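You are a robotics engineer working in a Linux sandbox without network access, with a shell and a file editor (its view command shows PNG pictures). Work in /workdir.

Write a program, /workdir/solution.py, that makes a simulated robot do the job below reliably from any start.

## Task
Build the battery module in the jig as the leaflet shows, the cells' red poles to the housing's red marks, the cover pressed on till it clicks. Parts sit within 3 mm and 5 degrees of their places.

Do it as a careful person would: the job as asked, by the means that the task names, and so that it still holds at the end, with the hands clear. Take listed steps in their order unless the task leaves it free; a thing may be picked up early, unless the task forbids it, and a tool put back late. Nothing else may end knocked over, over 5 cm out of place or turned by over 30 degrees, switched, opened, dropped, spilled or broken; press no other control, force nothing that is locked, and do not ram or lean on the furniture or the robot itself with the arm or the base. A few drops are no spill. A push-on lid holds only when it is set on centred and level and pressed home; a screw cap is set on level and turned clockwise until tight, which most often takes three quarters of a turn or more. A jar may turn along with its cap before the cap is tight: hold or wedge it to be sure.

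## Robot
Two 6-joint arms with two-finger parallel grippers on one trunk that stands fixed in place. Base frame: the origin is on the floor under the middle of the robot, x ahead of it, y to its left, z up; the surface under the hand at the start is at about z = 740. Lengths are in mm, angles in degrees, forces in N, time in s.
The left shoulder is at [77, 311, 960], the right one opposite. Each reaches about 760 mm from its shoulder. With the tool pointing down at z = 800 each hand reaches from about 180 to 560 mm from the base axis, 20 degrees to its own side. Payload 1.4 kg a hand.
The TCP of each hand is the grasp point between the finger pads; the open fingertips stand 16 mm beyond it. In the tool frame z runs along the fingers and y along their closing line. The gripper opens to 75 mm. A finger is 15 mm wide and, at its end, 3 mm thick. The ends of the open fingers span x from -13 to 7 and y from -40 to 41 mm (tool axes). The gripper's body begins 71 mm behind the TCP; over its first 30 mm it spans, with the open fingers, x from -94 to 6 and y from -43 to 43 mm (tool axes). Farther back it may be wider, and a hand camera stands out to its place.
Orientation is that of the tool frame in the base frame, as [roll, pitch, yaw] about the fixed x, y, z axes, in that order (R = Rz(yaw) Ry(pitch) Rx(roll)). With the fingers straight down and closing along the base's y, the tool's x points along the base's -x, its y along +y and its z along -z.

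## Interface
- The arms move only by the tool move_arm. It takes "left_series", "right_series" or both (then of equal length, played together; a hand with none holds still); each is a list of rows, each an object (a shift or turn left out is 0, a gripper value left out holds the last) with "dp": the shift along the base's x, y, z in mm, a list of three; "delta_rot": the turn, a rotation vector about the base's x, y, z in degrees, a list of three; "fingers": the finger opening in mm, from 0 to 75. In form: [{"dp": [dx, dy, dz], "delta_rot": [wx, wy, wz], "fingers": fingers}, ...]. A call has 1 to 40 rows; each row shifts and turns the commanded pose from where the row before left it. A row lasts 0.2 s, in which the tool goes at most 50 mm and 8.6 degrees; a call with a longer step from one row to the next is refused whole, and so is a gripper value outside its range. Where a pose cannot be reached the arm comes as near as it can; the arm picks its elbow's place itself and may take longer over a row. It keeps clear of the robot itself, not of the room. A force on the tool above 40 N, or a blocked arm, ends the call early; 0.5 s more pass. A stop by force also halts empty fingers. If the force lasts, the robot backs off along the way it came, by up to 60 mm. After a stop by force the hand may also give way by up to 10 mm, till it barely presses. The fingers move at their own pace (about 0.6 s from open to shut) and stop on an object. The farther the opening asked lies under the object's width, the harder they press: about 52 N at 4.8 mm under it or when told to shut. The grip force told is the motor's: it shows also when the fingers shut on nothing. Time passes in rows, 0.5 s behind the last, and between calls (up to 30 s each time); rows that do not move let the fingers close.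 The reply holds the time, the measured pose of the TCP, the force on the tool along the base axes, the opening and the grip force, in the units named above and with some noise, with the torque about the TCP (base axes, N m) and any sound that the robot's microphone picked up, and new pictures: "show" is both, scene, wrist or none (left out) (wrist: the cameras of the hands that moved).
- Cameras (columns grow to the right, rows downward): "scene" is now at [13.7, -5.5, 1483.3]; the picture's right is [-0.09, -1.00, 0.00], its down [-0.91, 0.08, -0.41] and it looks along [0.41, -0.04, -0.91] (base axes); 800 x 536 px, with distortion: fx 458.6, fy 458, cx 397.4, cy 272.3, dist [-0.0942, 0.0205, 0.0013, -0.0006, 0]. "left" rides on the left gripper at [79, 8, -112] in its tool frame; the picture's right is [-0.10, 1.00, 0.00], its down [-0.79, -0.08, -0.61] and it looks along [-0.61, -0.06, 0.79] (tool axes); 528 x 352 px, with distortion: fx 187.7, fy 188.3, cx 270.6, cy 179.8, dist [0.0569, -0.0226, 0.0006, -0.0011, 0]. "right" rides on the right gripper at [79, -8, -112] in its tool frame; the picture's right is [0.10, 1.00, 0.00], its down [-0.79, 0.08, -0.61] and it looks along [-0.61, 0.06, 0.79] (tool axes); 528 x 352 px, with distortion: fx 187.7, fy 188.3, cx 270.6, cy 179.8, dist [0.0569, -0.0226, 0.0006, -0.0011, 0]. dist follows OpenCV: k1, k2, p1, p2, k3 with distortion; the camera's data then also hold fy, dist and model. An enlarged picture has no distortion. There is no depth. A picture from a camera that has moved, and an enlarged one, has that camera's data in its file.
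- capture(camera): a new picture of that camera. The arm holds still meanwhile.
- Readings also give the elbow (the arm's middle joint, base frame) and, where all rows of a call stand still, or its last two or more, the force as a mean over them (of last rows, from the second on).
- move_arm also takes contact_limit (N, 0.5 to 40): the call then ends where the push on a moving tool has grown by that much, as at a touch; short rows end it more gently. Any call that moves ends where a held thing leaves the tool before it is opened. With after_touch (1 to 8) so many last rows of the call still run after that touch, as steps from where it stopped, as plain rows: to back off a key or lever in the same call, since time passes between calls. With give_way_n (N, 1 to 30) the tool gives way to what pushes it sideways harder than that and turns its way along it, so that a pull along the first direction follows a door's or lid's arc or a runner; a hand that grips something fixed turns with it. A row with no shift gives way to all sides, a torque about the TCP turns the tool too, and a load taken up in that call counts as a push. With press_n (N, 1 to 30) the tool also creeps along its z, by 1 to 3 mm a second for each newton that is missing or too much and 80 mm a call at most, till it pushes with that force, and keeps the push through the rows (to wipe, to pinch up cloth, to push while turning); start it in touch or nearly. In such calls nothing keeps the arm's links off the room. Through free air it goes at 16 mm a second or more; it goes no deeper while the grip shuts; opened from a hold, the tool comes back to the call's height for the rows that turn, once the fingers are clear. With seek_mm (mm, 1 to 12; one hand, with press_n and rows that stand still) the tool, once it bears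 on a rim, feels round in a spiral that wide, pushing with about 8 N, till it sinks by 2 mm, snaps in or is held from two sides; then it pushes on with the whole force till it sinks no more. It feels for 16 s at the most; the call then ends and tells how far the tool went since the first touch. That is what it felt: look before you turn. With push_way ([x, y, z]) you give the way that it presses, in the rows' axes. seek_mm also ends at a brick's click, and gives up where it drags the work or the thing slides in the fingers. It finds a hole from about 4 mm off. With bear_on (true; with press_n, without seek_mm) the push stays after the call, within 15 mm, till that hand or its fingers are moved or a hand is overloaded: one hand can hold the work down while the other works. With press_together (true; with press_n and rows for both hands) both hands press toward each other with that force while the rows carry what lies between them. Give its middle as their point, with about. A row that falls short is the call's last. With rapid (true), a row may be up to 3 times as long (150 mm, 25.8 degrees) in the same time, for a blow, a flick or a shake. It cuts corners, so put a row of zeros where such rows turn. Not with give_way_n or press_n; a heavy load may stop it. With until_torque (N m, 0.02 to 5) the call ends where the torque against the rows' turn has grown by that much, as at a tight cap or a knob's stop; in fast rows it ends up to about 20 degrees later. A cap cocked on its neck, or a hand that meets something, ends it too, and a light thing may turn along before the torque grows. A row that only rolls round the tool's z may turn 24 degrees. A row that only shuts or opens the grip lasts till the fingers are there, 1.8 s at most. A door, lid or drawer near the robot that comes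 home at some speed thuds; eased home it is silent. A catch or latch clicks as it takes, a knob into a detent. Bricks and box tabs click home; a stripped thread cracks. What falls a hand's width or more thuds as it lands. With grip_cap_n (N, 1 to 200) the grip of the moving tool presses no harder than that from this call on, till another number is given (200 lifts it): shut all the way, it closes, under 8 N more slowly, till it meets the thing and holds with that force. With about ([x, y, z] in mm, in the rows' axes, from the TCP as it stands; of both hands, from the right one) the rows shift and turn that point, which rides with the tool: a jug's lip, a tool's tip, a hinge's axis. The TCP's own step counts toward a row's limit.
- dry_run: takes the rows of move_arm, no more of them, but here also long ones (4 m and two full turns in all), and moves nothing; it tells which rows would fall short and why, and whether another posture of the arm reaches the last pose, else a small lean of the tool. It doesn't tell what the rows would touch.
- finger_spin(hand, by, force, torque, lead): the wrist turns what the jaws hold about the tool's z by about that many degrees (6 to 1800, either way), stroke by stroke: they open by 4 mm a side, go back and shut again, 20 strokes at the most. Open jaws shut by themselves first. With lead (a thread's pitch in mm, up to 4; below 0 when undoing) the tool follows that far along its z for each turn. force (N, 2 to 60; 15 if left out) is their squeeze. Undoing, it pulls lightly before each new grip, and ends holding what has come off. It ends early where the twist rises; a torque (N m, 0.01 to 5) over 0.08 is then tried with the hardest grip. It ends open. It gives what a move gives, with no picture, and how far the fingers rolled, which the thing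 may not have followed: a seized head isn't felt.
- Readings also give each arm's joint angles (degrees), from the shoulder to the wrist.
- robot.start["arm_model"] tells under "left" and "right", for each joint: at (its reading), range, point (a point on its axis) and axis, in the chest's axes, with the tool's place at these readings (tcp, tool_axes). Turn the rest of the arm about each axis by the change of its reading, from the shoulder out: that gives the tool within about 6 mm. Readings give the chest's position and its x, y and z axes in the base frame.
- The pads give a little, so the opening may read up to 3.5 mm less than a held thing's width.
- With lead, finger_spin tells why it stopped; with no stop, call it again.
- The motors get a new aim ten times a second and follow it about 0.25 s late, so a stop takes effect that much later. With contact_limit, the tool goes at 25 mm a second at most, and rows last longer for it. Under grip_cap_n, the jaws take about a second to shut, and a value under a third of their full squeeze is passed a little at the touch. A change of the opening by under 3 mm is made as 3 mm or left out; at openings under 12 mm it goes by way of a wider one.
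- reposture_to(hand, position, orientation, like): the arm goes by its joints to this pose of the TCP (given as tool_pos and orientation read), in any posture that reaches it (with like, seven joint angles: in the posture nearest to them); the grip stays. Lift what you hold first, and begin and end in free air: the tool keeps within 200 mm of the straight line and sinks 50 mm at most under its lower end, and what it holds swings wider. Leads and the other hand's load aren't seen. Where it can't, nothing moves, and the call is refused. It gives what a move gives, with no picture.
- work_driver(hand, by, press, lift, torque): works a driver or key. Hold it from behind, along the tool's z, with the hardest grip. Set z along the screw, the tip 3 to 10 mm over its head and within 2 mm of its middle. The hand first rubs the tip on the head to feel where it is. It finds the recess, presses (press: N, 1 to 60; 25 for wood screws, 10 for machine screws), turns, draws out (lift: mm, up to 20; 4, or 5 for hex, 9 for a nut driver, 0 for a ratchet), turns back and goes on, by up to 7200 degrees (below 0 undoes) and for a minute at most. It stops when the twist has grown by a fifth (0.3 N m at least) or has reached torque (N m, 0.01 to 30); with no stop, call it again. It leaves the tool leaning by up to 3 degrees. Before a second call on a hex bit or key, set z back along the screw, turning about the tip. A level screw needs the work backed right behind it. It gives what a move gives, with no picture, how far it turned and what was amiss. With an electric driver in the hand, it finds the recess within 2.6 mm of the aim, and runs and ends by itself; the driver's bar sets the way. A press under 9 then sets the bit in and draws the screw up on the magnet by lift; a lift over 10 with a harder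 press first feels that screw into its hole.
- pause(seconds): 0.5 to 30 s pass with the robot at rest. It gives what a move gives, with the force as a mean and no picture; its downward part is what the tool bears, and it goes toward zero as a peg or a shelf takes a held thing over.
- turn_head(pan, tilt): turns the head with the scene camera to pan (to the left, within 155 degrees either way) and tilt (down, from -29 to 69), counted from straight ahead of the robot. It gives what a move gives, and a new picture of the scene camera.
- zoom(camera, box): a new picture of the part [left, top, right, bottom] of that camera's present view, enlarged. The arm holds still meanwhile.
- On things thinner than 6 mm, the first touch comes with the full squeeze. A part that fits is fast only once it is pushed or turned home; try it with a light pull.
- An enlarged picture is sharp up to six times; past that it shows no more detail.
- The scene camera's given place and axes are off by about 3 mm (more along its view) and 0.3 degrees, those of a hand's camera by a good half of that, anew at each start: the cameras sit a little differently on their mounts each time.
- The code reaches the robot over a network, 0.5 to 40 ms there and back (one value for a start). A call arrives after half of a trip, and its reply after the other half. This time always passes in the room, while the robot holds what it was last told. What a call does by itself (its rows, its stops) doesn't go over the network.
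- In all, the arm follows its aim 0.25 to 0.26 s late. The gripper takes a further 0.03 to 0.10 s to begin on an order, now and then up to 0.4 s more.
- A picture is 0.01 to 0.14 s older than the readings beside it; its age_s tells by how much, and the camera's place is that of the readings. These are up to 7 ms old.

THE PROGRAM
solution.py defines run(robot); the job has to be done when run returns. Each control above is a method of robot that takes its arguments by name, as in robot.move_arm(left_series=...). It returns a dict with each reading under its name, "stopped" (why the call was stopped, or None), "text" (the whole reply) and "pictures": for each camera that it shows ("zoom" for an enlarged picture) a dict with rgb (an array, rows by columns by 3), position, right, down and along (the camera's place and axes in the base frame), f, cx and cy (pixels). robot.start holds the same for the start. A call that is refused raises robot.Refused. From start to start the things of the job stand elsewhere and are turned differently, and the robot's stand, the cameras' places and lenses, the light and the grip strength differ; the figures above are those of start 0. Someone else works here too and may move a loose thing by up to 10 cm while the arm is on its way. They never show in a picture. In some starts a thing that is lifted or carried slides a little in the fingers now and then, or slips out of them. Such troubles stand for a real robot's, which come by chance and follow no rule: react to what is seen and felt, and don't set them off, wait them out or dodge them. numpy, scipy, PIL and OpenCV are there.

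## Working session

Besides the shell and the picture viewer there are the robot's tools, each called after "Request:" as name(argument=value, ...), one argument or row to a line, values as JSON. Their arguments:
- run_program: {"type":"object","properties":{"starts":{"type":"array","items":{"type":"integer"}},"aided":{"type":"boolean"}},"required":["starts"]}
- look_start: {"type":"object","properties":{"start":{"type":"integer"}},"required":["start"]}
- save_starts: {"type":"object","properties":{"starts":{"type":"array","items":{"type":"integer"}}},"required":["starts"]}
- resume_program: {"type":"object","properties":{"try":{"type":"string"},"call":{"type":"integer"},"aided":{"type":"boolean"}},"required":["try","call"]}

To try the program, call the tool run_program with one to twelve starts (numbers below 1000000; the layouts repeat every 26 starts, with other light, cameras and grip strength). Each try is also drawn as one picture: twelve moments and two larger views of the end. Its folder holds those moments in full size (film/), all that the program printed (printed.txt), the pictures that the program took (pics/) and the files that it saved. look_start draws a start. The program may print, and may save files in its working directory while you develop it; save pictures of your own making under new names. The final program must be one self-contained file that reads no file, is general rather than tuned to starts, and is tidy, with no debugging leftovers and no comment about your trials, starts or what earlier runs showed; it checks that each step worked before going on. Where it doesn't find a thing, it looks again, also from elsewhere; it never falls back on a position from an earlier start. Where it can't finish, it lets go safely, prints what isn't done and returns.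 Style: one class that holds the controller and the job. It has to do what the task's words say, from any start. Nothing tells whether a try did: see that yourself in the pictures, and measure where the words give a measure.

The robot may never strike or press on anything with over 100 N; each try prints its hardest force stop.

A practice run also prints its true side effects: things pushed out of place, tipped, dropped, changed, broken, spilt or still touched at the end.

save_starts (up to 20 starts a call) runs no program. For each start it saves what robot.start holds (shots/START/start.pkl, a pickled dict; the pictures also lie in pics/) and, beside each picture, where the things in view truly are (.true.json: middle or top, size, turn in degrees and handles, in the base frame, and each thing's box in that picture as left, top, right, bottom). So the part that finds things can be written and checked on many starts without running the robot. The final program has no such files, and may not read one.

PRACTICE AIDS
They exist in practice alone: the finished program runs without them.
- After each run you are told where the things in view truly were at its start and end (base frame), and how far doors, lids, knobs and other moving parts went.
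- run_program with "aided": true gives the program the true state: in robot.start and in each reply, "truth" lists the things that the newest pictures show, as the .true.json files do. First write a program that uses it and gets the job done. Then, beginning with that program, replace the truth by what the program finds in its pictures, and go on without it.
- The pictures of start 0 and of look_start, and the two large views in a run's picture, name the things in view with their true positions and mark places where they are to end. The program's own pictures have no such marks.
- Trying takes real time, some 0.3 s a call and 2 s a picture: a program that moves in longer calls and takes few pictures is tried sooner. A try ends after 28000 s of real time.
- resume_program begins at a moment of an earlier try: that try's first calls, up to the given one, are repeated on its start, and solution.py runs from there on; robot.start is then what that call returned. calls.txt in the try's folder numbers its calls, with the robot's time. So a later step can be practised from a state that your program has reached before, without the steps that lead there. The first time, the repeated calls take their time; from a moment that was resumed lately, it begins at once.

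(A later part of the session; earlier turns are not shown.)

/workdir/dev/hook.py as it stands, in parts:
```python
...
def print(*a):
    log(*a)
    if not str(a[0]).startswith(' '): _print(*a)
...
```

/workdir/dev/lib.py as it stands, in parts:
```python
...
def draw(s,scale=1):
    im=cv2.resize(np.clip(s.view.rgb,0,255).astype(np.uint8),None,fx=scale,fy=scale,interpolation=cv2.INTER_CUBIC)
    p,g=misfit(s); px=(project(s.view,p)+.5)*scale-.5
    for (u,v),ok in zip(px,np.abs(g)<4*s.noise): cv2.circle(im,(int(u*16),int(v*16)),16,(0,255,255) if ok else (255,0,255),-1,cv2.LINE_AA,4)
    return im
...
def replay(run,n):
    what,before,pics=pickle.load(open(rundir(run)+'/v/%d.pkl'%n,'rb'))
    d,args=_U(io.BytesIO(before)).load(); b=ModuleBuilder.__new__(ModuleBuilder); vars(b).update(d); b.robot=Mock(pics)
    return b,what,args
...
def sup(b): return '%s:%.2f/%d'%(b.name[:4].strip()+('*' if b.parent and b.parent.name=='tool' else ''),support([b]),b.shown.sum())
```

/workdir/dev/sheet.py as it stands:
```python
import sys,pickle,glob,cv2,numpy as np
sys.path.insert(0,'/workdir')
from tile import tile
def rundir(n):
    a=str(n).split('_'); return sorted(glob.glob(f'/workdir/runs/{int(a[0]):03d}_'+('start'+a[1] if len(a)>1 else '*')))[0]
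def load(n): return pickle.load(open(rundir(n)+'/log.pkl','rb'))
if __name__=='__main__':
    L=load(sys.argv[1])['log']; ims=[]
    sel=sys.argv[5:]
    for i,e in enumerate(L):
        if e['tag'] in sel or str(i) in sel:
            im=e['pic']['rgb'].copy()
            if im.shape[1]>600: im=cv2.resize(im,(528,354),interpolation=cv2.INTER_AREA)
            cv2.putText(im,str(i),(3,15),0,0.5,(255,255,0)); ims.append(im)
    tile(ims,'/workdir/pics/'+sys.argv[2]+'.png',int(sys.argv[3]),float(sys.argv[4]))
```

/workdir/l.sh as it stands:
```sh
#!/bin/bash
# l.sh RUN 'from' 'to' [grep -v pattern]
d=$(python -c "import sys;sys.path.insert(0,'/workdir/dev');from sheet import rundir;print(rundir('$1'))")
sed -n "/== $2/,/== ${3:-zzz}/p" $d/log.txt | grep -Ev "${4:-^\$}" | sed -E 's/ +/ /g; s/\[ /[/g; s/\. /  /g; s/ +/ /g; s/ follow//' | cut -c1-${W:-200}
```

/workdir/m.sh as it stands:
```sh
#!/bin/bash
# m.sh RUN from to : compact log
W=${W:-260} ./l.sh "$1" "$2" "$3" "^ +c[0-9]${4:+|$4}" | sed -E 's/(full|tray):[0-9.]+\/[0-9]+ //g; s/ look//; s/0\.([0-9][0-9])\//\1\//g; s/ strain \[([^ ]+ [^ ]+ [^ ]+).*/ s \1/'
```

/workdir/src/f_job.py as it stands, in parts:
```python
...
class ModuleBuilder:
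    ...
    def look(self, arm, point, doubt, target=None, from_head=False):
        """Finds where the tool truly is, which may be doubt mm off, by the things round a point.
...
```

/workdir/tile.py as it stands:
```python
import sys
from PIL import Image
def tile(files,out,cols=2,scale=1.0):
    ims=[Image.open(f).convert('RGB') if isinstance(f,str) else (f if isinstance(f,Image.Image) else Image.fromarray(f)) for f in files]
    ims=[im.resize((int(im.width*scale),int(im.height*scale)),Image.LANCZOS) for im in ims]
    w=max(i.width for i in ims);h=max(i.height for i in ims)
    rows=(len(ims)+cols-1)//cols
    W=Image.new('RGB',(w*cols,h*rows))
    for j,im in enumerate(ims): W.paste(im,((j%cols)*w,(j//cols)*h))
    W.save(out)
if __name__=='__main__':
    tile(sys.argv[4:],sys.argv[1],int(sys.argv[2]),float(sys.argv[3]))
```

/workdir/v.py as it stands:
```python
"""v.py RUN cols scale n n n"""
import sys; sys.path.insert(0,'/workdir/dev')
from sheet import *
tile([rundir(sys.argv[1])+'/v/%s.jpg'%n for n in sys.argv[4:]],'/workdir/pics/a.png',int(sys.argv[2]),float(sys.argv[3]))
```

Request:
run_program(
  starts=[3,7,9,11],
  aided=true,
)

```text
start 3: the program ran to its end; ended at 1129 s after 1434 calls; force stops 0; side effects: none; picture: runs/026_start3/film.png
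truly, at the start (base frame, mm): prismatic cell middle [398.0, 251.0, 783.0], turned -103.0 degrees; prismatic cell middle [515.0, 261.0, 783.0], turned -90.0 degrees; prismatic cell middle [470.0, 163.0, 783.0], turned -91.0 degrees; prismatic cell middle [524.0, 98.0, 783.0], turned -112.0 degrees; cell separator middle [620.0, 231.0, 777.0], turned -90.0 degrees; cell separator middle [620.0, 184.0, 777.0], turned -90.0 degrees; cell separator middle [620.0, 139.0, 777.0], turned -90.0 degrees; pole frame middle [640.0, -271.0, 746.0], turned -74.0 degrees; sense board middle [529.0, -245.0, 762.0], turned -90.0 degrees; bus bar middle [485.0, -223.0, 757.0], turned -95.0 degrees; bus bar middle [491.0, -297.0, 757.0], turned -80.0 degrees; bus bar middle [490.0, -358.0, 757.0], turned -99.0 degrees; red terminal pillar middle [529.0, -330.0, 764.0], turned -90.0 degrees; black terminal pillar middle [529.0, -380.0, 764.0], turned -90.0 degrees; vented cover middle [655.0, -429.0, 777.0], turned -72.0 degrees
truly, at the end (base frame, mm): prismatic cell middle [516.0, -36.0, 795.0], turned 90.0 degrees; prismatic cell middle [516.0, -64.0, 795.0], turned -90.0 degrees; prismatic cell middle [515.0, -91.0, 795.0], turned 91.0 degrees; prismatic cell middle [516.0, -10.0, 795.0], turned -90.0 degrees; cell separator middle [515.0, -77.0, 793.0], turned -90.0 degrees; cell separator middle [513.0, -50.0, 803.0], turned -90.0 degrees; cell separator middle [515.0, -24.0, 793.0], turned -90.0 degrees; pole frame middle [508.0, -50.0, 845.0], turned -91.0 degrees; sense board middle [529.0, -245.0, 762.0], turned -90.0 degrees; bus bar middle [485.0, -223.0, 757.0], turned -95.0 degrees; bus bar middle [491.0, -297.0, 757.0], turned -80.0 degrees; bus bar middle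 [490.0, -358.0, 757.0], turned -99.0 degrees; red terminal pillar middle [529.0, -330.0, 764.0], turned -90.0 degrees; black terminal pillar middle [529.0, -380.0, 764.0], turned -90.0 degrees; vented cover middle [655.0, -429.0, 777.0], turned -72.0 degrees
separator 1: the separator isn't seen to sit in its place
frame: the right hand met something
frame: the frame isn't seen to sit in its place
frame: no frame is in sight and within reach
frame: no frame is in sight and within reach
frame: no frame is in sight and within reach
frame: no frame is in sight and within reach
Not done: frame, board, bar 1, bar 3, bar 2, red pillar, black pillar, cover

start 7: the program ran to its end; ended at 1022 s after 1305 calls; force stops 4, the hardest at 88 N; side effects: none; picture: runs/026_start7/film.png
truly, at the start (base frame, mm): prismatic cell middle [396.0, 190.0, 783.0], turned -94.0 degrees; prismatic cell middle [483.0, 215.0, 783.0], turned -84.0 degrees; prismatic cell middle [381.0, 41.0, 783.0], turned -74.0 degrees; prismatic cell middle [504.0, 117.0, 783.0], turned -83.0 degrees; cell separator middle [620.0, 231.0, 777.0], turned -90.0 degrees; cell separator middle [620.0, 184.0, 777.0], turned -90.0 degrees; cell separator middle [620.0, 139.0, 777.0], turned -90.0 degrees; pole frame middle [637.0, -232.0, 746.0], turned -118.0 degrees; sense board middle [529.0, -245.0, 762.0], turned -90.0 degrees; bus bar middle [497.0, -221.0, 757.0], turned -87.0 degrees; bus bar middle [477.0, -304.0, 757.0], turned -89.0 degrees; bus bar middle [491.0, -367.0, 757.0], turned -89.0 degrees; red terminal pillar middle [529.0, -330.0, 764.0], turned -90.0 degrees; black terminal pillar middle [529.0, -380.0, 764.0], turned -90.0 degrees; vented cover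 middle [643.0, -373.0, 777.0], turned -99.0 degrees
truly, at the end (base frame, mm): prismatic cell middle [358.0, -8.0, 751.0], turned 52.0 degrees; prismatic cell middle [515.0, -37.0, 795.0], turned 90.0 degrees; prismatic cell middle [516.0, -10.0, 795.0], turned -90.0 degrees; prismatic cell middle [515.0, -91.0, 795.0], turned 90.0 degrees; cell separator middle [620.0, 231.0, 777.0], turned -90.0 degrees; cell separator middle [620.0, 184.0, 777.0], turned -90.0 degrees; cell separator middle [620.0, 139.0, 777.0], turned -90.0 degrees; pole frame middle [637.0, -232.0, 746.0], turned -118.0 degrees; sense board middle [529.0, -245.0, 762.0], turned -90.0 degrees; bus bar middle [497.0, -221.0, 757.0], turned -87.0 degrees; bus bar middle [477.0, -304.0, 757.0], turned -89.0 degrees; bus bar middle [491.0, -367.0, 757.0], turned -89.0 degrees; red terminal pillar middle [529.0, -330.0, 764.0], turned -90.0 degrees; black terminal pillar middle [529.0, -380.0, 764.0], turned -90.0 degrees; vented cover middle [643.0, -373.0, 777.0], turned -99.0 degrees
cell 4: the cell isn't seen to sit in its place
cell 2: the right arm stopped in row 4 (right hand): the arm was blocked; the commanded pose is now the measured one
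cell 3: a cell is no longer where it was seen
cell 3: the right arm stopped in row 2 (right hand): the arm was blocked; the commanded pose is now the measured one
cell 3: the right arm stopped in row 2 (right hand): the force on the tool passed its limit at 44 N (the readings are from after the stop); the commanded pose is now the measured one
cell 3: the right arm stopped in row 12 (right hand): the force on the tool passed its limit at 47 N (the readings are from after the stop); the commanded pose is now the measured one
cell 3: the right arm stopped in row 3 (right hand): the force on the tool passed its limit at 40 N (the readings are from after the stop); the commanded pose is now the measured one
cell 3: the right arm stopped in row 1 (right hand): the force on the tool passed its limit at 88 N (the readings are from after the stop); the commanded pose is now the measured one
Not done: cell 3, separator 1, separator 2, separator 3, frame, board, bar 1, bar 3, bar 2, red pillar, black pillar, cover
withdrawing: row 1 steps farther than a row can; nothing moved

start 9: the program ran to its end; ended at 974 s after 1516 calls; force stops 0; side effects: wm sheet2 is still touched; picture: runs/026_start9/film.png
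truly, at the start (base frame, mm): prismatic cell middle [475.0, 308.0, 783.0], turned -49.0 degrees; prismatic cell middle [520.0, 244.0, 783.0], turned -70.0 degrees; prismatic cell middle [446.0, 193.0, 783.0], turned -85.0 degrees; prismatic cell middle [425.0, 99.0, 783.0], turned -112.0 degrees; cell separator middle [620.0, 231.0, 777.0], turned -90.0 degrees; cell separator middle [620.0, 184.0, 777.0], turned -90.0 degrees; cell separator middle [620.0, 139.0, 777.0], turned -90.0 degrees; pole frame middle [623.0, -193.0, 746.0], turned -53.0 degrees; sense board middle [529.0, -245.0, 762.0], turned -90.0 degrees; bus bar middle [484.0, -219.0, 757.0], turned -87.0 degrees; bus bar middle [487.0, -306.0, 757.0], turned -78.0 degrees; bus bar middle [479.0, -367.0, 757.0], turned -90.0 degrees; red terminal pillar middle [529.0, -330.0, 764.0], turned -90.0 degrees; black terminal pillar middle [529.0, -380.0, 764.0], turned -90.0 degrees; vented cover middle [630.0, -391.0, 777.0], turned -89.0 degrees
truly, at the end (base frame, mm): prismatic cell middle [516.0, -63.0, 795.0], turned -90.0 degrees; prismatic cell middle [516.0, -37.0, 795.0], turned 90.0 degrees; prismatic cell middle [516.0, -90.0, 795.0], turned 90.0 degrees; prismatic cell middle [516.0, -9.0, 795.0], turned -90.0 degrees; cell separator middle [620.0, 231.0, 777.0], turned -90.0 degrees; cell separator middle [620.0, 184.0, 777.0], turned -90.0 degrees; cell separator middle [627.0, 140.0, 783.0], turned -90.0 degrees; pole frame middle [623.0, -193.0, 746.0], turned -53.0 degrees; sense board middle [529.0, -245.0, 762.0], turned -90.0 degrees; bus bar middle [484.0, -219.0, 757.0], turned -87.0 degrees; bus bar middle [487.0, -306.0, 757.0], turned -78.0 degrees; bus bar middle [479.0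, -367.0, 757.0], turned -90.0 degrees; red terminal pillar middle [529.0, -330.0, 764.0], turned -90.0 degrees; black terminal pillar middle [529.0, -380.0, 764.0], turned -90.0 degrees; vented cover middle [630.0, -391.0, 777.0], turned -89.0 degrees; four-cell housing middle [515.0, -50.0, 799.0], turned -90.0 degrees
separator 1: the separator doesn't go into its place
separator 1: the separator doesn't go into its place
separator 1: the separator doesn't go into its place
separator 1: there is no room to set the separator down
separator 1: there is no room to set the separator down
separator 1: there is no room to set the separator down
Not done: separator 1, separator 2, separator 3, frame, board, bar 1, bar 3, bar 2, red pillar, black pillar, cover
withdrawing: there is no room to set the separator down
withdrawing: there is no room to set the separator down
withdrawing: there is no room to set the separator down

start 11: the program ran to its end; ended at 2015 s after 2637 calls; force stops 0; side effects: none; picture: runs/026_start11/film.png
truly, at the start (base frame, mm): prismatic cell middle [403.0, 246.0, 783.0], turned -121.0 degrees; prismatic cell middle [511.0, 243.0, 783.0], turned -77.0 degrees; prismatic cell middle [502.0, 155.0, 783.0], turned -108.0 degrees; prismatic cell middle [474.0, 96.0, 783.0], turned -110.0 degrees; cell separator middle [620.0, 231.0, 777.0], turned -90.0 degrees; cell separator middle [620.0, 184.0, 777.0], turned -90.0 degrees; cell separator middle [620.0, 139.0, 777.0], turned -90.0 degrees; pole frame middle [607.0, -234.0, 746.0], turned -89.0 degrees; sense board middle [529.0, -245.0, 762.0], turned -90.0 degrees; bus bar middle [487.0, -234.0, 757.0], turned -87.0 degrees; bus bar middle [486.0, -296.0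, 757.0], turned -89.0 degrees; bus bar middle [489.0, -361.0, 757.0], turned -79.0 degrees; red terminal pillar middle [529.0, -330.0, 764.0], turned -90.0 degrees; black terminal pillar middle [529.0, -380.0, 764.0], turned -90.0 degrees; vented cover middle [623.0, -418.0, 777.0], turned -102.0 degrees
truly, at the end (base frame, mm): prismatic cell middle [515.0, -36.0, 795.0], turned 90.0 degrees; prismatic cell middle [515.0, -63.0, 795.0], turned -90.0 degrees; prismatic cell middle [515.0, -91.0, 795.0], turned 90.0 degrees; prismatic cell middle [515.0, -9.0, 795.0], turned -90.0 degrees; cell separator middle [514.0, -76.0, 802.0], turned -91.0 degrees; cell separator middle [515.0, -49.0, 793.0], turned -90.0 degrees; cell separator middle [515.0, -22.0, 802.0], turned -90.0 degrees; pole frame middle [507.0, -49.0, 846.0], turned -90.0 degrees; sense board middle [529.0, -245.0, 762.0], turned -90.0 degrees; bus bar middle [487.0, -234.0, 757.0], turned -87.0 degrees; bus bar middle [486.0, -296.0, 757.0], turned -89.0 degrees; bus bar middle [489.0, -361.0, 757.0], turned -79.0 degrees; red terminal pillar middle [529.0, -330.0, 764.0], turned -90.0 degrees; black terminal pillar middle [529.0, -380.0, 764.0], turned -90.0 degrees; vented cover middle [623.0, -418.0, 777.0], turned -102.0 degrees
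frame: the frame doesn't go into its place
frame: the frame doesn't go into its place
frame: the frame doesn't go into its place
frame: the frame doesn't go into its place
frame: the frame doesn't go into its place
frame: the frame isn't seen to sit in its place
Not done: frame, board, bar 1, bar 3, bar 2, red pillar, black pillar, cover
```

```bash
cd /workdir; W=210 ./m.sh 26_11 'separator 1' 'separator 2' | sed -E 's/(hous|cell):[0-9.]+\/[0-9]+ //g'
```

```text
== separator 1 call 543 t 607
 #174 choose [613.1 128.3 749 1.3 -0 -0.6] left merit 14.1 q [20.7 50.5 66.1 23.4 -14.3 14.4] 0.0s
 #175 d14 sepa:84/103 sepa:68/59 sepa:83/89 | tool[-0.2 0.1 3.5 -0.1 0.2 -0.7] 
 approach [4.4 -0.7 -52.3 -0.1 -1.3 0.9] [0 0 0.]
 #176 d4 sepa:68/36 sepa:79/68 sepa:77/27 | tool[-0.4 -0.9 0.2 0.1 0.1 0 ] 
 approach [0.7 0.3 -20.6 1.3 0.2 1 ] [1.4 -0.7 -0.2]
 #177 d4 sepa:44/30 sepa:81/59 sepa:77/22 | tool[-0.2 1.9 -0.5 -0 -0.3 0.1] 
 approach [0.5 -4.1 -3.6 2.4 0.4 0.3] [0.2 -0.3 -1.2]
 #178 d4 sepa:42/29 sepa:80/60 sepa:74/19 | 
 approach [-0.9 -1.3 -4.5 2.5 0.5 0.4] [1 -1 -0.4]
 #179 d4 sepa:45/29 sepa:74/58 sepa:76/17 | 
 approach [-1.7 -1 -2 2.5 0.5 0.4] [1.8 -0.3 1.3]
 #180 d4 sepa:44/28 sepa:77/53 sepa:73/18 | 
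 approach [-1 -1.2 0.3 2.5 0.3 0.4] [1.5 -0.3 0.2]
 #181 d8 sepa:77/62 sepa:87/41 sepa*:61/19 | tool[-0.4 0 -2.1 -0.1 0.3 -0.1] part[2 0 2.5 -0.3 0.5 0.4] T[-5 -12 -2 -1 4.] 
 #182 d12 sepa*:48/19 | tool[0.4 -1.5 -1.8 0.4 -0.1 -0.3] part[-2.4 0.1 -0.6 -0.1 0.9 -0.3] T[-3 -8 -2 -0 1.] 
 bring [0.2 -0.7 -0.1 -0.9 -1.2 0.9] [0 0 0.]
 lower [0.6 -1 -85.1 -0.9 -1.2 0.8] over 25.1 s 0 0 0
 #183 d3 sepa*:29/10 | tool[1.2 1 -1.3 0.1 0.1 0.2] T[-2 -9 -3 -1 1.] 
 lower [-0.6 -1.2 -74.3 -0.2 -0.7 0 ] over 14.3 s -0 -0 -1.8
 #184 d3 sepa*:27/11 | tool[0.8 1.1 0.5 -0 0.1 0.1] T[-1 -9 -2 -0 1.] 
 lower [-1.5 -0.7 -71.8 0.1 -0.4 -0.2] over 11.8 s 0.4 -0.2 0.1
 #185 d3 sepa*:20/11 | T[-2 -9 -2 -0 2.] 
 lower [-1.4 -0.6 -64.1 0.3 0.1 -0.3] over 4.1 s 0.4 0 -1.1
 #186 d3 sepa*:45/25 | T[-2 -9 -2 -0 2.] 
 lower [-0.3 1.1 -63.6 0.2 0.3 -0.1] over 3.6 s -0 -0.6 -0.1
 #187 d3 sepa*:45/27 | tool[-0.5 -1.2 -0.2 -0 -0.1 -0 ] T[-2 -9 -2 -0 2.] 
 lower [0.3 0.5 -61.5 0.1 0.3 -0 ] over 1.5 s 0.1 0.2 -0.7
 #188 d3 sepa*:42/27 | tool[0.6 0.8 0.3 0 -0 0.1] T[-2 -9 -2 -0 2.] 
 lower [0.1 0.7 -60.6 0.3 0.4 -0.2] over 0.6 s -0.5 -1.1 0.6
 #189 d3 sepa*:17/14 | tool[-0.8 -0.5 -0.3 0 -0 -0.1] T[-2 -9 -2 -0 2.] 
 lower [1.9 -0.8 -56.1 0.1 0.3 -0.1] over -3.9 s -1.4 0.1 -1.1
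 #190 d3 sepa*:25/16 | T[-1 -9 -2 -0 2.] 
 lower [1 -0.1 -56.9 0.2 0.5 -0 ] over -3.1 s -2 0.3 0.6
 #191 d3 sepa*:65/33 | tool[-0.5 -1 0.5 -0.1 -0 -0.1] part[4.9 -0.6 -5.4 1.5 9.3 1.5] T[-4 -10 -2 -3 2.] 
 lower [7.3 1.2 -54.5 0.2 -8.8 2.3] over -5.5 s -1.4 0.7 1.7
 #192 d3 sepa*:53/28 | part[-0 0.4 -0.1 -1.3 -0 -1.2] T[-5 -10 -2 -0 2.] 
 lower [1.8 1.7 -55 0.4 -8.3 0.1] over -5.0 s -0 -0.7 3.3
 #193 d3 sepa*:65/27 | part[0 -0.4 -0.1 0.9 -0.1 0.8] T[-4 -10 1 -1 3.] 
 lower [0.9 1 -53.2 0.4 -8 1.1] over -6.8 s -0.1 -0.5 3.2
 #194 d3 sepa*:47/15 | tool[0.2 0.7 -0.9 0.1 0 0.1] part[-0 0.8 -0 -1.2 -0 -0.6] T[-5 -9 -1 -1 3.] 
 lower [0.4 -0.7 -48.5 0.1 -7.6 -0.3] over -11.5 s -0.2 -0.9 1.3
 #195 d3 sepa*:50/18 | tool[1.3 1.1 1 -0 -0.1 0.1] T[-5 -9 -2 -1 4.] 
 lower [-2.1 -0.2 -47.9 0.6 -6.8 -0.5] over -12.1 s 0.4 -1.8 3.4
 #196 d3 sepa*:39/19 | T[-5 -9 -1 -1 4.] 
 lower [-0.9 -0.3 -43.3 0.8 -6.6 -0.7] over -16.7 s 0.9 -2 0.7
 #197 d3 sepa*:25/20 | T[-5 -9 -2 -0 5.] 
 lower [-0.1 -0.6 -37.4 0.6 -6 -0.3] over -22.6 s 0.6 -1 -1
 #198 d3 sepa*:24/21 | T[-5 -9 -2 -0 5.] 
 lower [0.3 -0.7 -33 0.4 -5.3 -0.2] over -27.0 s -0.1 -0.8 0.4
 #199 d3 sepa*:32/21 | tool[0.1 0.1 0.8 0.1 -0 0.1] T[-4 -9 -1 -0 6.] 
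 lower [-0.8 -0.8 -32 0.3 -4.8 -0.1] over -28.0 s 0.6 -0.4 3.3
 #200 d3 sepa*:35/22 | T[-5 -9 -2 -0 6.] 
 lower [0.2 -0.8 -28.2 0.2 -4.3 0 ] over -31.8 s -0.1 0 1.6
 #201 d3 sepa*:77/35 | part[-0 -0.7 -0 0.9 -0 0.7] T[-5 -10 -2 -2 7.] 
 lower [-1 1.2 -26.5 0.4 -3.5 1.3] over -33.5 s 0.6 -0.4 2.7
 #202 d3 sepa*:24/21 | part[0 0.5 -0 -1 -0 -0.9] T[-5 -9 -1 -0 7.] 
 lower [0.3 -0.7 -24.1 0 -3.1 -0.2] over -35.9 s 0 -0.5 2
 #203 d3 sepa*:42/22 | T[-5 -9 -2 0 8.] 
 lower [-0.7 -0.5 -23.5 0.1 -2.4 -0.3] over -36.5 s 0.5 -0.3 3.4
 #204 d3 sepa*:82/34 | tool[-1.4 -1.9 -0.2 0.1 -0.1 -0.2] part[0.1 -0.7 -0 1.2 -0 1.1] T[-4 -10 -2 -2 9.] 
 lower [-1.1 0.8 -22.5 -0.3 -0.9 0.9] over -37.5 s 2 0.9 3.9
 #205 d6 sepa:81/22 | tool[-1.2 -0.3 -2.4 0.1 0.2 0.1] part[1.1 0.3 1.2 0 0 -1.3] T[-1 -10 -9 -3 45.] 
 placed [1.6 -0.4 1.2 0 0 -2.4] 0.8076923076923077
== separator 2 call 636 t 717
```

```bash
cd /workdir && tail -qn1 runs/026*/log.txt; python v.py 26_11 2 0.85 182 186 190 191 203 205
```

```text
real 3568.9645071029663
real 1915.583817243576
real 1552.164380311966
real 1718.7240924835205
```

View /workdir/pics/a.png

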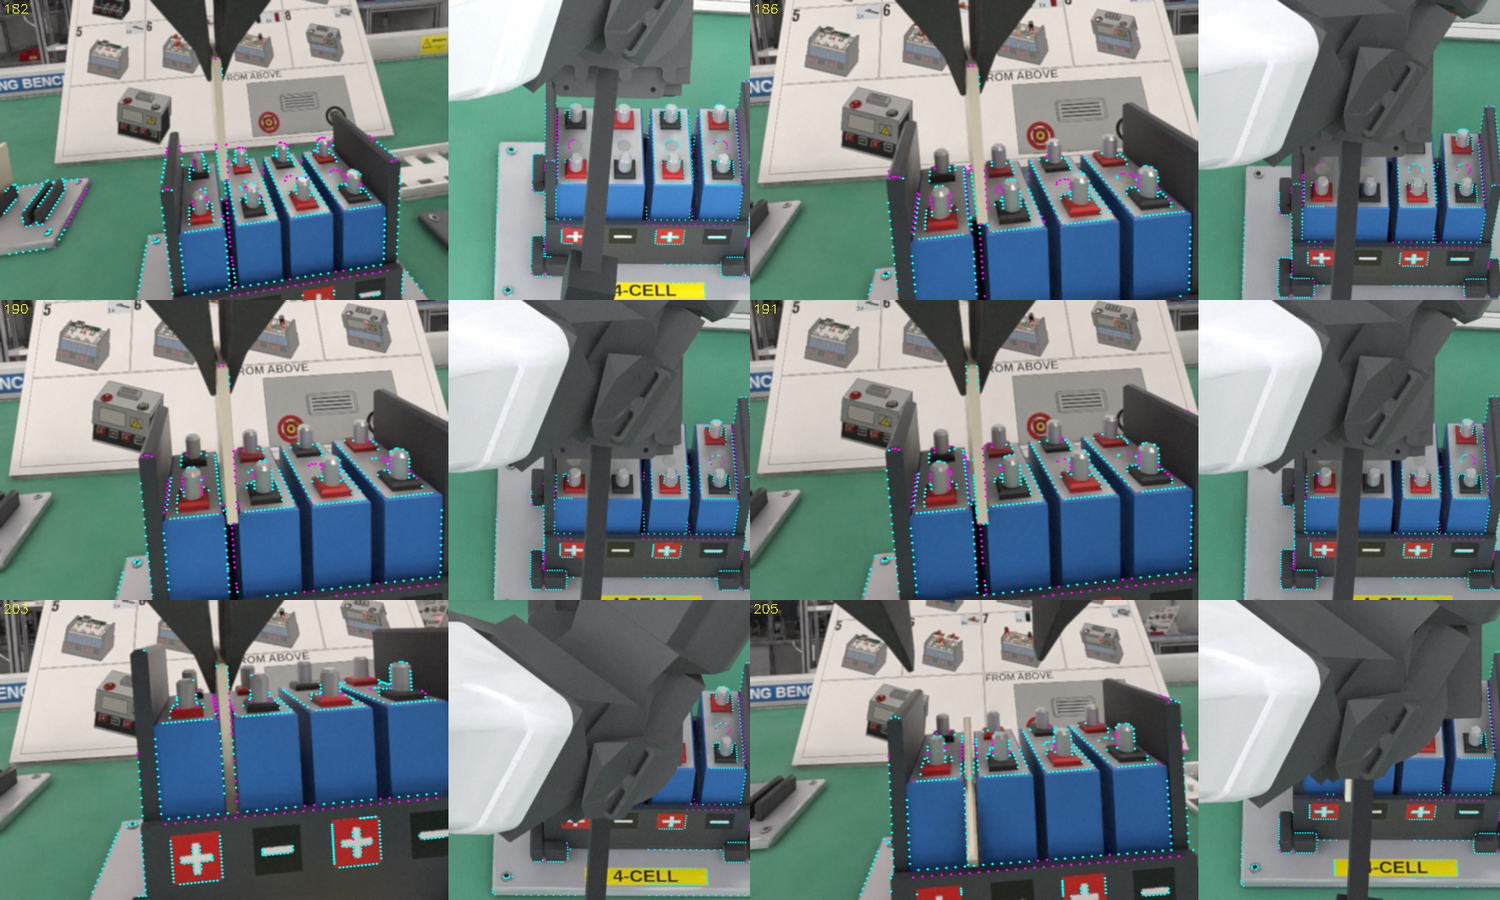

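```bash
cd /workdir && cat > n.sh <<'EOF'
#!/bin/bash
# n.sh RUN from to [grep -v] : one line per look+action, without bystanders' supports
W=300 ./m.sh "$1" "$2" "$3" "$4" | sed -E 's/ [a-z]+:[0-9.]+\/[0-9]+( [a-z]+:[0-9.]+\/[0-9]+)* ([a-z]+\*?:[0-9.]+\/[0-9]+ \|)/ \2/' | python3 -c "
import sys,re
out=''
for l in sys.stdin:
    l=l.strip()
    def small(m):
        v=[float(x) for x in m[2].split()]
        return '' if max(map(abs,v))<${TH:-1.6} else m[1]+'['+' '.join('%d'%round(x) for x in v)+'] '
    l=re.sub(r'(tool|part)\[([^\]]*)\] ?',small,l).replace('| ','')
    out+=(' ' if re.match('(lower|approach|bring|placed)',l) else '\n')+re.sub(r'^(l|a|b)(ower|pproach|ring) ',r'\1',l)
print(re.sub(r' over \S+','',out))"
EOF
chmod +x n.sh; ./n.sh 26_3 'separator 2' 'separator 3' | tail -n +8; ./n.sh 26_9 'separator 1' zzz | head -34; grep -B1 placed runs/026_start{3,9,11}/log.txt | grep -o "start[0-9]*\|T\[.*\]" | paste - - | awk '{printf "%s ", $0} NR%4==0{print ""}' | tr -s ' '
```

```text
#243 d8 sepa*:76/34 tool[0 1 -2 0 0 0] T[-9 -1 0 -0 2.]
#244 d12 sepa*:70/26 T[-9 1 0 0 1.] b[2.8 -0.1 2 -1.2 -0.6 1.3] [0 0 0.] l[2.3 -0.2 -83 -1.2 -0.6 1.5] s 0 0 0
#245 d3 sepa*:69/28 T[-7 0 2 -0 0.] l[-0.3 2.6 -76.4 0.1 -0.1 0.7] s 0.4 -0.7 -0.2
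#246 d3 sepa*:48/25 T[-8 1 0 -1 0.] l[0.5 -0.5 -68.7 0 -0.3 0.2] s 0 -0.1 -1.1
#247 d3 sepa*:52/27 T[-7 1 -0 -0 0.] l[-0.5 -0.4 -67.5 0.2 -0.1 -0.1] s 0 0 0.1
#248 d3 sepa*:52/29 T[-8 1 -0 -0 0.] l[-0.9 -0.1 -66.3 0.2 -0 0 ] s 0.2 0 0.5
#249 d3 sepa*:46/22 T[-7 0 0 -0 0.] l[-0.5 -0.5 -63.9 0.3 0 -0.1] s 0.2 -0.1 0
#250 d3 sepa*:47/26 T[-8 1 0 -0 0.] l[-1 -0.3 -63.8 0.3 0.1 -0.2] s 0.1 -0.5 1.5
#251 d3 sepa*:44/21 part[-3 0 -3 0 0 0] T[-7 1 4 0 0.] l[-0.1 -1.2 -64.9 0.2 -0 -0.4] s 0.1 0.2 0.1
#252 d3 sepa*:38/22 T[-7 1 4 -0 0.] l[-0.2 -1 -63.8 0.2 -0 -0.4] s 0 0.2 0.2
#253 d3 sepa*:31/22 T[-7 0 5 -0 0.] l[-0.3 -0.6 -59.7 0.3 -0.1 -0.2] s 0.3 0.3 -1.4
#254 d3 sepa*:40/26 T[-7 0 4 -0 0.] l[-0.4 0.4 -58.5 0.4 0.1 -0.3] s 0.4 -0.2 -0.5
#255 d3 sepa*:34/25 T[-8 1 4 0 0.] l[0.4 -0.3 -55.2 0.4 0 -0.4] s 0.2 0.5 -1.6
#256 d3 sepa*:40/21 T[-7 -0 4 -1 0.] l[-0.5 0.9 -51.7 0.6 0.3 0.6] s 0.6 -0.1 1.1
#257 d3 sepa*:44/23 T[-7 0 4 -1 1.] l[-0.1 0.6 -47.8 0.6 0.2 0.5] s 1 -0.2 0.9
#258 d3 sepa*:44/23 T[-8 0 4 -1 0.] l[-0.1 0.3 -44 0.5 0.3 0.3] s 1 -0.4 1.1
#259 d3 sepa*:48/23 T[-8 1 4 -0 0.] l[0.1 0.1 -39.9 0.4 0.2 -0.1] s 0.7 -0.5 0.9
#260 d3 sepa*:46/24 T[-8 1 4 -0 0.] l[0.2 0 -36.6 0.4 0.3 -0.2] s 0.4 -0.7 1.8
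#261 d3 sepa*:61/24 T[-8 -0 5 -0 0.] l[0.2 0 -32.8 0.7 -0.3 -0.2] s 0.7 -0.5 0.8
#262 d3 sepa*:68/30 T[-7 0 5 -1 0.] l[-0.3 1 -29.8 0.8 -0.3 0.7] s 0.9 -0.7 1.3
#263 d3 sepa*:75/24 T[-8 -0 5 0 0.] l[0.2 -0.3 -26 0 -0.7 -0.3] s 1 -1.2 1
#264 d3 sepa*:74/27 T[-8 0 5 -2 1.] l[-1.4 0.7 -25 0.4 -0.4 0.3] s 2 -1.9 3.3
#265 d3 sepa*:73/26 T[-8 -0 5 -1 1.] l[-1.7 0.8 -24.9 0.2 0.1 0.2] s 3.6 -1.4 4.4
#266 d3 sepa*:65/19 T[-8 -0 5 -1 1.] l[-1.8 0.9 -25 0.4 0.6 0.2] s 5.3 -2.3 5.2
#267 d3 sepa*:64/18 T[-8 -0 5 -1 1.] l[-1.9 0.9 -25 0.5 0.9 0.1] s 6.1 -3.1 5.2
#268 d3 sepa*:69/25 T[-8 -0 5 -1 1.] l[-1.9 1.3 -25.1 1.3 0.4 0.2] s 5.8 -4 4.9
#269 d3 sepa*:69/25 T[-8 -0 5 -1 1.] l[-1.9 1.4 -25.1 1.4 0.5 0.2] s 6.3 -4.7 4.9
#270 d3 sepa*:66/31 tool[0 1 -2 0 0 0] T[-8 0 5 -1 1.] l[-1.9 1.1 -28.2 1.1 0.4 0.2] s 0 0 0
#271 d3 sepa*:74/31 T[-8 0 5 -1 1.] l[-1.8 0.9 -27.5 1.2 1 -0 ] s 0.8 -1.3 0.8
#272 d3 sepa*:74/38 part[6 0 -5 1 9 1] T[-11 -0 3 -3 1.] l[5.2 1.5 -28.9 0.8 -7.8 1.5] s 1.8 -1.6 3.4
#273 d3 sepa*:73/37 tool[-2 -2 1 0 0 0] T[-12 -1 4 -2 1.] l[3.6 1.5 -30.5 0.3 -7.4 1.4] s 1.2 -0.8 4.9
#274 d3 sepa*:74/38 T[-12 -1 3 -2 1.] l[3.7 1.5 -30.4 0.2 -7.4 1.4] s -2 -1.7 5.4
#275 d3 sepa*:74/38 T[-12 -1 3 -2 1.] l[3.8 1.5 -30.4 0.1 -7.4 1.4] s -5 -2.9 5.4
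#276 d3 sepa*:76/37 T[-12 -1 4 -2 1.] l[4.3 1.5 -29.8 0.2 -7.1 1.3] s -5.9 -4.4 5.5
#277 d3 sepa*:74/35 T[-12 -1 4 -3 2.] l[4.6 1.5 -29.4 0.1 -6.5 1.2] s -6.1 -5.4 5.5
#278 d3 sepa*:62/25 tool[2 3 -3 0 0 0] T[-12 1 3 -1 3.] l[-0.7 1.2 -38.3 0.6 -5.6 -1 ] s 0 0 0
#279 d3 sepa*:70/33 T[-11 0 4 -2 3.] l[1.1 0.5 -33.9 0.3 -5.5 0.3] s -1 0.1 -1.8
#280 d3 sepa*:70/33 T[-12 -1 4 -2 3.] l[1.5 0.6 -30.4 0.7 -5.4 0.3] s -2.1 -0 -1.9
#281 d3 sepa*:57/26 T[-11 0 3 -2 4.] l[0.8 0.6 -30.2 0.9 -4.8 -0 ] s -2 0.2 -0.1
#282 d3 sepa*:39/27 tool[0 0 2 0 0 0] T[-12 -0 4 -2 5.] l[-1.6 1 -29.9 0.6 -3.5 -0.3] s -0.9 -0.4 4.8
#283 d3 sepa*:55/25 T[-12 0 4 -1 6.] l[-2.1 1.2 -29.4 0.7 -2.5 -1 ] s 0.3 -1.3 6.2
#284 d3 sepa*:47/28 T[-12 -0 4 -1 7.] l[-2.3 1.2 -28.9 0.9 -1.2 -0.7] s 2.1 -2.7 6.9
#285 d3 sepa*:39/24 T[-12 0 4 -2 8.] l[-2.5 0.8 -28.6 1.1 -0.7 -0.5] s 4.1 -4 7.4
#286 d3 sepa*:50/20 part[8 0 -11 0 18 0] T[-16 0 4 -1 7.] l[17.8 -0.7 -29.7 -0 -19.3 0.7] s 0.5 -3.2 5.7
#287 d3 sepa*:58/20 T[-17 1 4 -1 7.] l[17.7 -0.9 -30 -1.1 -19.6 1 ] s -4.4 -2.7 5.8
#288 d3 sepa*:61/19 T[-16 0 4 -2 7.] l[17.6 -0.7 -29.8 -1.2 -19.3 0.8] s -5.4 -1.9 6.3
#289 d3 sepa*:61/19 T[-16 0 4 -2 7.] l[17.6 -0.6 -29.4 -1.6 -18.8 0.6] s -6.4 -2 6.3
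#290 d3 sepa*:76/30 tool[-5 0 -3 0 -3 0] T[-19 -0 2 -3 8.] l[17.7 1.2 -26.3 -0.6 -14.8 1.6] s -4.6 -2.3 6.9
#291 d3 sepa*:81/28 T[-21 -0 2 -3 8.] l[17.6 1.3 -26.2 -0.4 -14.3 1.5] s -5.4 -3.5 6.9
#292 d3 sepa*:59/23 tool[6 2 1 0 4 0] T[-17 -0 4 -2 8.] l[13.8 -0.1 -37.2 -0 -18.1 1.3] s 0 0 0
#293 d3 sepa*:48/19 T[-17 0 5 -2 8.] l[10.8 -1.3 -36.7 -0.5 -18.3 -0.4] s -2.2 1.3 -0.2
#294 d3 sepa*:41/23 T[-17 0 4 -3 8.] l[9.1 -0.1 -34.2 -0.1 -18.2 0.9] s -3.7 1.8 -1.5
#295 d3 sepa*:44/21 T[-17 -0 4 -2 9.] l[5.7 0.3 -34.9 -0 -17.3 0.2] s -3 1.5 -0.2
#296 d3 sepa*:29/20 T[-17 -0 4 -2 9.] l[1.4 -0.9 -33.9 -0.3 -16.8 -1 ] s -1.9 2.4 0.1
#297 d3 sepa*:28/21 T[-17 1 4 -1 10.] l[-0.2 -0.5 -31.7 0.3 -16.3 -1.2] s -1.3 2.6 0.3
#298 d3 sepa*:31/22 T[-16 0 3 -1 11.] l[-0.8 -0.4 -30.1 -0.2 -14.9 -1 ] s -0.9 3 4.8
#299 d3 sepa*:27/18 T[-17 0 4 -1 13.] l[-1 -0.4 -29.5 -0.6 -13.4 -1 ] s -0.5 3.3 6.5
#300 d3 sepa*:27/22 T[-18 0 4 -0 13.] l[-1.5 -0.3 -29.4 -0.3 -13.1 -0.8] s 0.6 3.6 7.9
#301 d3 sepa*:28/21 T[-17 0 4 -0 14.] l[-1.9 -0.3 -29 -0.3 -11.9 -0.6] s 2 3.2 7.8
#302 d3 sepa*:25/20 T[-17 -0 4 -0 14.] l[-2.1 -0.1 -28.9 -0.3 -11.2 -0.6] s 4 3.2 8.1
#303 d3 sepa*:47/13 T[-18 0 4 0 15.] l[-1.9 1 -29.2 0.9 -10.3 -0.2] s 5 2.6 8.3
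#304 d3 sepa*:50/14 part[10 0 6 1 0 1] T[-18 -0 -8 -1 16.] l[-1.9 1.1 -17 0.1 -10 1 ] s 5.9 1.6 8.2
#305 d6 sepa:37/23 tool[-1 -1 -2 0 0 0] T[-8 -0 -9 0 52.] placed [2.1 -0.4 0.9 0.1 0 -1 ] 0.37037037037037035
== separator 3 call 973 t 1256

== separator 1 call 590 t 623
#189 choose [615.4 136.7 748.9 -0.1 0.4 -0.4] left merit 14.1 q [19.1 50.2 66.6 23 -12.2 14.3] 0.0s
#190 d14 sepa:84/77 tool[-2 -1 4 -1 1 -1]  a[6.4 -3.4 -47.8 1.6 -1.6 0.9] [0 0 0.]
#191 d4 sepa:79/30  a[-0.4 0.3 -23.7 1.3 0.2 0.7] [0.9 -3.2 2.6]
#192 d4 sepa:72/21  a[-0.6 1.3 -4.2 -0 0.7 0 ] [0.8 -0.8 -0.2]
#193 d4 sepa:67/20  a[-0.5 1.4 -1.3 -0.1 0.9 0.1] [1.5 -0.5 0.4]
#194 d8 sepa*:74/43 tool[1 1 -2 0 0 0] part[-2 0 0 0 1 0] T[-2 -2 1 -0 3.]
#195 d12 sepa*:70/26 tool[-1 -2 -2 0 0 0] T[-1 0 -1 -0 1.] b[1 -0.5 3 -1.5 -0.1 1.3] [0 0 0.] l[0.3 -1 -82 -1.5 -0.1 1.3] s 0 0 0
#196 d3 sepa*:69/28 T[0 -0 -1 -1 1.] l[-1.4 1.4 -77 -0.2 0.2 0.5] s 0.4 -0.3 0.2
#197 d3 sepa*:57/33 T[1 -1 -1 -0 1.] l[0.3 0.3 -69.9 -0 -0.1 0.1] s -0.1 -0.2 -0.6
#198 d3 sepa*:60/31 T[1 -1 -1 -0 1.] l[-0.8 1.2 -69.5 0.3 0.2 -0 ] s 0.5 -1.1 1.8
#199 d3 sepa*:58/32 T[1 -2 -1 0 1.] l[-0.2 -0.2 -67.4 0.1 0.2 -0.3] s -0 -0.4 1.1
#200 d3 sepa*:46/24 T[1 -1 -1 0 1.] l[0.2 -0.7 -64.3 0.2 0.2 -0.4] s -0 0.2 0.2
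#201 d3 sepa*:38/20 T[0 -1 -1 0 1.] l[0.5 -1.1 -62.1 -0 0.2 -0.3] s -0.2 0.3 -0
#202 d3 sepa*:56/23 part[-3 0 -3 0 0 0] T[1 -1 4 0 1.] l[0.1 -0.9 -65.7 0 0.2 -0.5] s -0 0.4 0.4
#203 d3 sepa*:42/22 T[0 -1 3 0 1.] l[-0.2 -0.4 -63.3 0.2 0.1 -0.5] s 0.2 0.1 -0.1
#204 d3 sepa*:54/33 T[1 -1 3 0 1.] l[-1.1 0.2 -62.8 0.1 0.2 -0.3] s 0.3 -0.2 0.3
#205 d3 sepa*:50/32 T[1 -1 3 0 1.] l[-0.7 -0 -60.3 0.3 0.2 -0.5] s 0.6 -0.4 -0.3
#206 d3 sepa*:32/24 T[0 -2 3 0 1.] l[-0.7 -0.2 -57.6 0.4 0.4 -0.4] s 0.9 -0.6 -0.5
#207 d3 sepa*:20/16 T[0 -2 4 0 1.] l[0.5 -1.2 -53.7 0.1 0.3 -0.1] s 0.3 0.5 -1.7
#208 d3 sepa*:31/22 T[0 -2 3 -0 1.] l[-0.7 0.2 -52.1 0.5 0.5 0.4] s 0.7 0.1 -0.2
#209 d3 sepa*:32/21 T[1 -2 4 -0 1.] l[-0.8 0.1 -48.1 0.5 0.2 0.2] s 0.5 -0.4 0.3
#210 d3 sepa*:28/21 T[1 -1 4 0 1.] l[-0.5 -0.3 -43.2 0.3 -0.3 -0.1] s 0.9 -0.6 -0.6
#211 d3 sepa*:15/22 T[1 -1 4 0 1.] l[0.2 -0.4 -37 0.1 -0.2 -0.1] s 0.5 -0.5 -1
#212 d3 sepa*:35/27 T[1 -2 5 -1 1.] l[-0.1 0.5 -32 0.4 -0.2 0.6] s 1 0.2 0.1
#213 d3 sepa*:80/41 part[6 0 -4 1 8 2] T[-2 -3 3 -3 1.] l[6.2 1.6 -26.2 0.1 -8.5 3 ] s 2 -0.7 0
#214 d3 sepa*:84/40 tool[-2 -2 0 0 0 0] T[-1 -2 4 -3 1.] l[4.6 2 -24.7 -0.1 -9 2.8] s 0.5 -0.7 -1.3
#215 d3 sepa*:83/38 T[-2 -2 4 -3 2.] l[3.9 2 -24.5 0.1 -8.7 2.7] s -2 -1.6 -0.8
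#216 d3 sepa*:84/39 T[-2 -2 4 -3 2.] l[3.9 2 -24.5 -0.1 -8.6 2.6] s -3.9 -2.9 -0.4
#217 d3 sepa*:82/34 T[-2 -2 4 -3 2.] l[3.7 2 -24.5 -0.1 -8.3 2.5] s -5.5 -4.2 -0
#218 d3 sepa*:83/37 T[-2 -3 4 -3 2.] l[3.3 2 -24.6 0.2 -7.7 2.4] s -5.1 -5 1.2
#219 d3 sepa*:81/38 T[-2 -3 4 -3 2.] l[3.1 2 -24.6 0.2 -7.4 2.4] s -5.5 -5.6 2.2
#220 d3 sepa*:82/34 T[-1 -3 4 -2 2.] l[2.9 2 -24.7 0.2 -6.9 2.3] s -5.9 -6.1 2.3
start3	T[-9. 1. 0. -0. 0.] start3	start3 T[-9. 1. 0. 0. 0.]	start3 start3	T[-9. 1. 0. -1. 0.] 
start3	start3 T[-9. 1. 0. -0. 0.]	start3 start3	T[-12. 1. 0. 1. 0.] start3	start3 
T[-8. -0. -9. 0. 52.]	start3 start3	T[-11. 2. 1. 2. 0.] start3	start3 T[ 2. 0. -29. 1. 37.]	start3 
start9	T[-2. -1. -0. 1. 0.] start9	start9 T[-2. -1. 0. 0. 0.]	start9 start9	T[-2. -2. -0. -0. 0.] 
start9	start9 T[-2. -1. -0. -0. 0.]	start9 start11	T[-5. -9. -1. -0. 0.] start11	start11 
T[-5. -9. -0. -0. 0.]	start11 start11	T[ -6. -10. -1. -1. 0.] start11	start11 T[-6. -9. -0. -0. 0.]	start11 
start11	T[ -1. -10. -9. -3. 45.] start11	start11 T[ -5. -11. -2. -3. 0.]	start11 start11	T[-1. -9. -9. -1. 45.] 
start11	start11 T[ -0. -8. -13. 3. 37.]	start11 
```

```bash
cd /workdir/dev && cat > show.py <<'EOF'
"""show.py RUN scale n[:view[:x0,y0,x1,y1]] ... -> pics/a.png (look replayed with the present code)"""
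from lib import *
run,scale=sys.argv[1],float(sys.argv[2]); ims=[]
for a in sys.argv[3:]:
    if '_' in a: run=a; continue
    a=a.split(':'); b,what,args=replay(run,int(a[0])); seen=b.look(*args); s=LAST[0][int(a[1]) if len(a)>1 and a[1] else 0]
    print(a[0],*[sup(x) for x in s.bodies if x.shown.sum()>10])
    im=draw(s,scale)
    if s.view.camera.name!='scene': im=im[::-1,::-1]
    if len(a)>2:
        x0,y0,x1,y1=[int(float(t)*scale) for t in a[2].split(',')]; im=im[y0:y1,x0:x1]
    im=np.ascontiguousarray((255*(im/255)**.8).astype(np.uint8)); cv2.putText(im,a[0],(3,15),0,.5,(255,255,0)); ims.append(im)
h=max(i.shape[0] for i in ims); cv2.imwrite('/workdir/pics/a.png',np.hstack([np.pad(i,((0,h-i.shape[0]),(0,3),(0,0))) for i in ims])[...,::-1])
EOF
python show.py 26_9 3 194:0:210,50,320,350 197:0:210,50,320,350 201:0:210,50,320,350 211:0:210,50,320,350
```

```text
194 full:0.87/207 sepa:0.74/61 sepa:0.88/44 sepa*:0.74/43
197 full:0.91/104 hous:0.92/211 cell:0.68/137 cell:0.77/209 cell:0.92/167 cell:0.71/80 sepa*:0.57/33
201 full:0.93/129 hous:0.92/217 cell:0.72/114 cell:0.76/205 cell:0.92/153 cell:0.73/77 sepa*:0.38/20
211 full:0.95/182 hous:0.94/325 cell:0.63/90 cell:0.79/181 cell:0.87/83 cell:0.81/53 sepa*:0.15/22
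```

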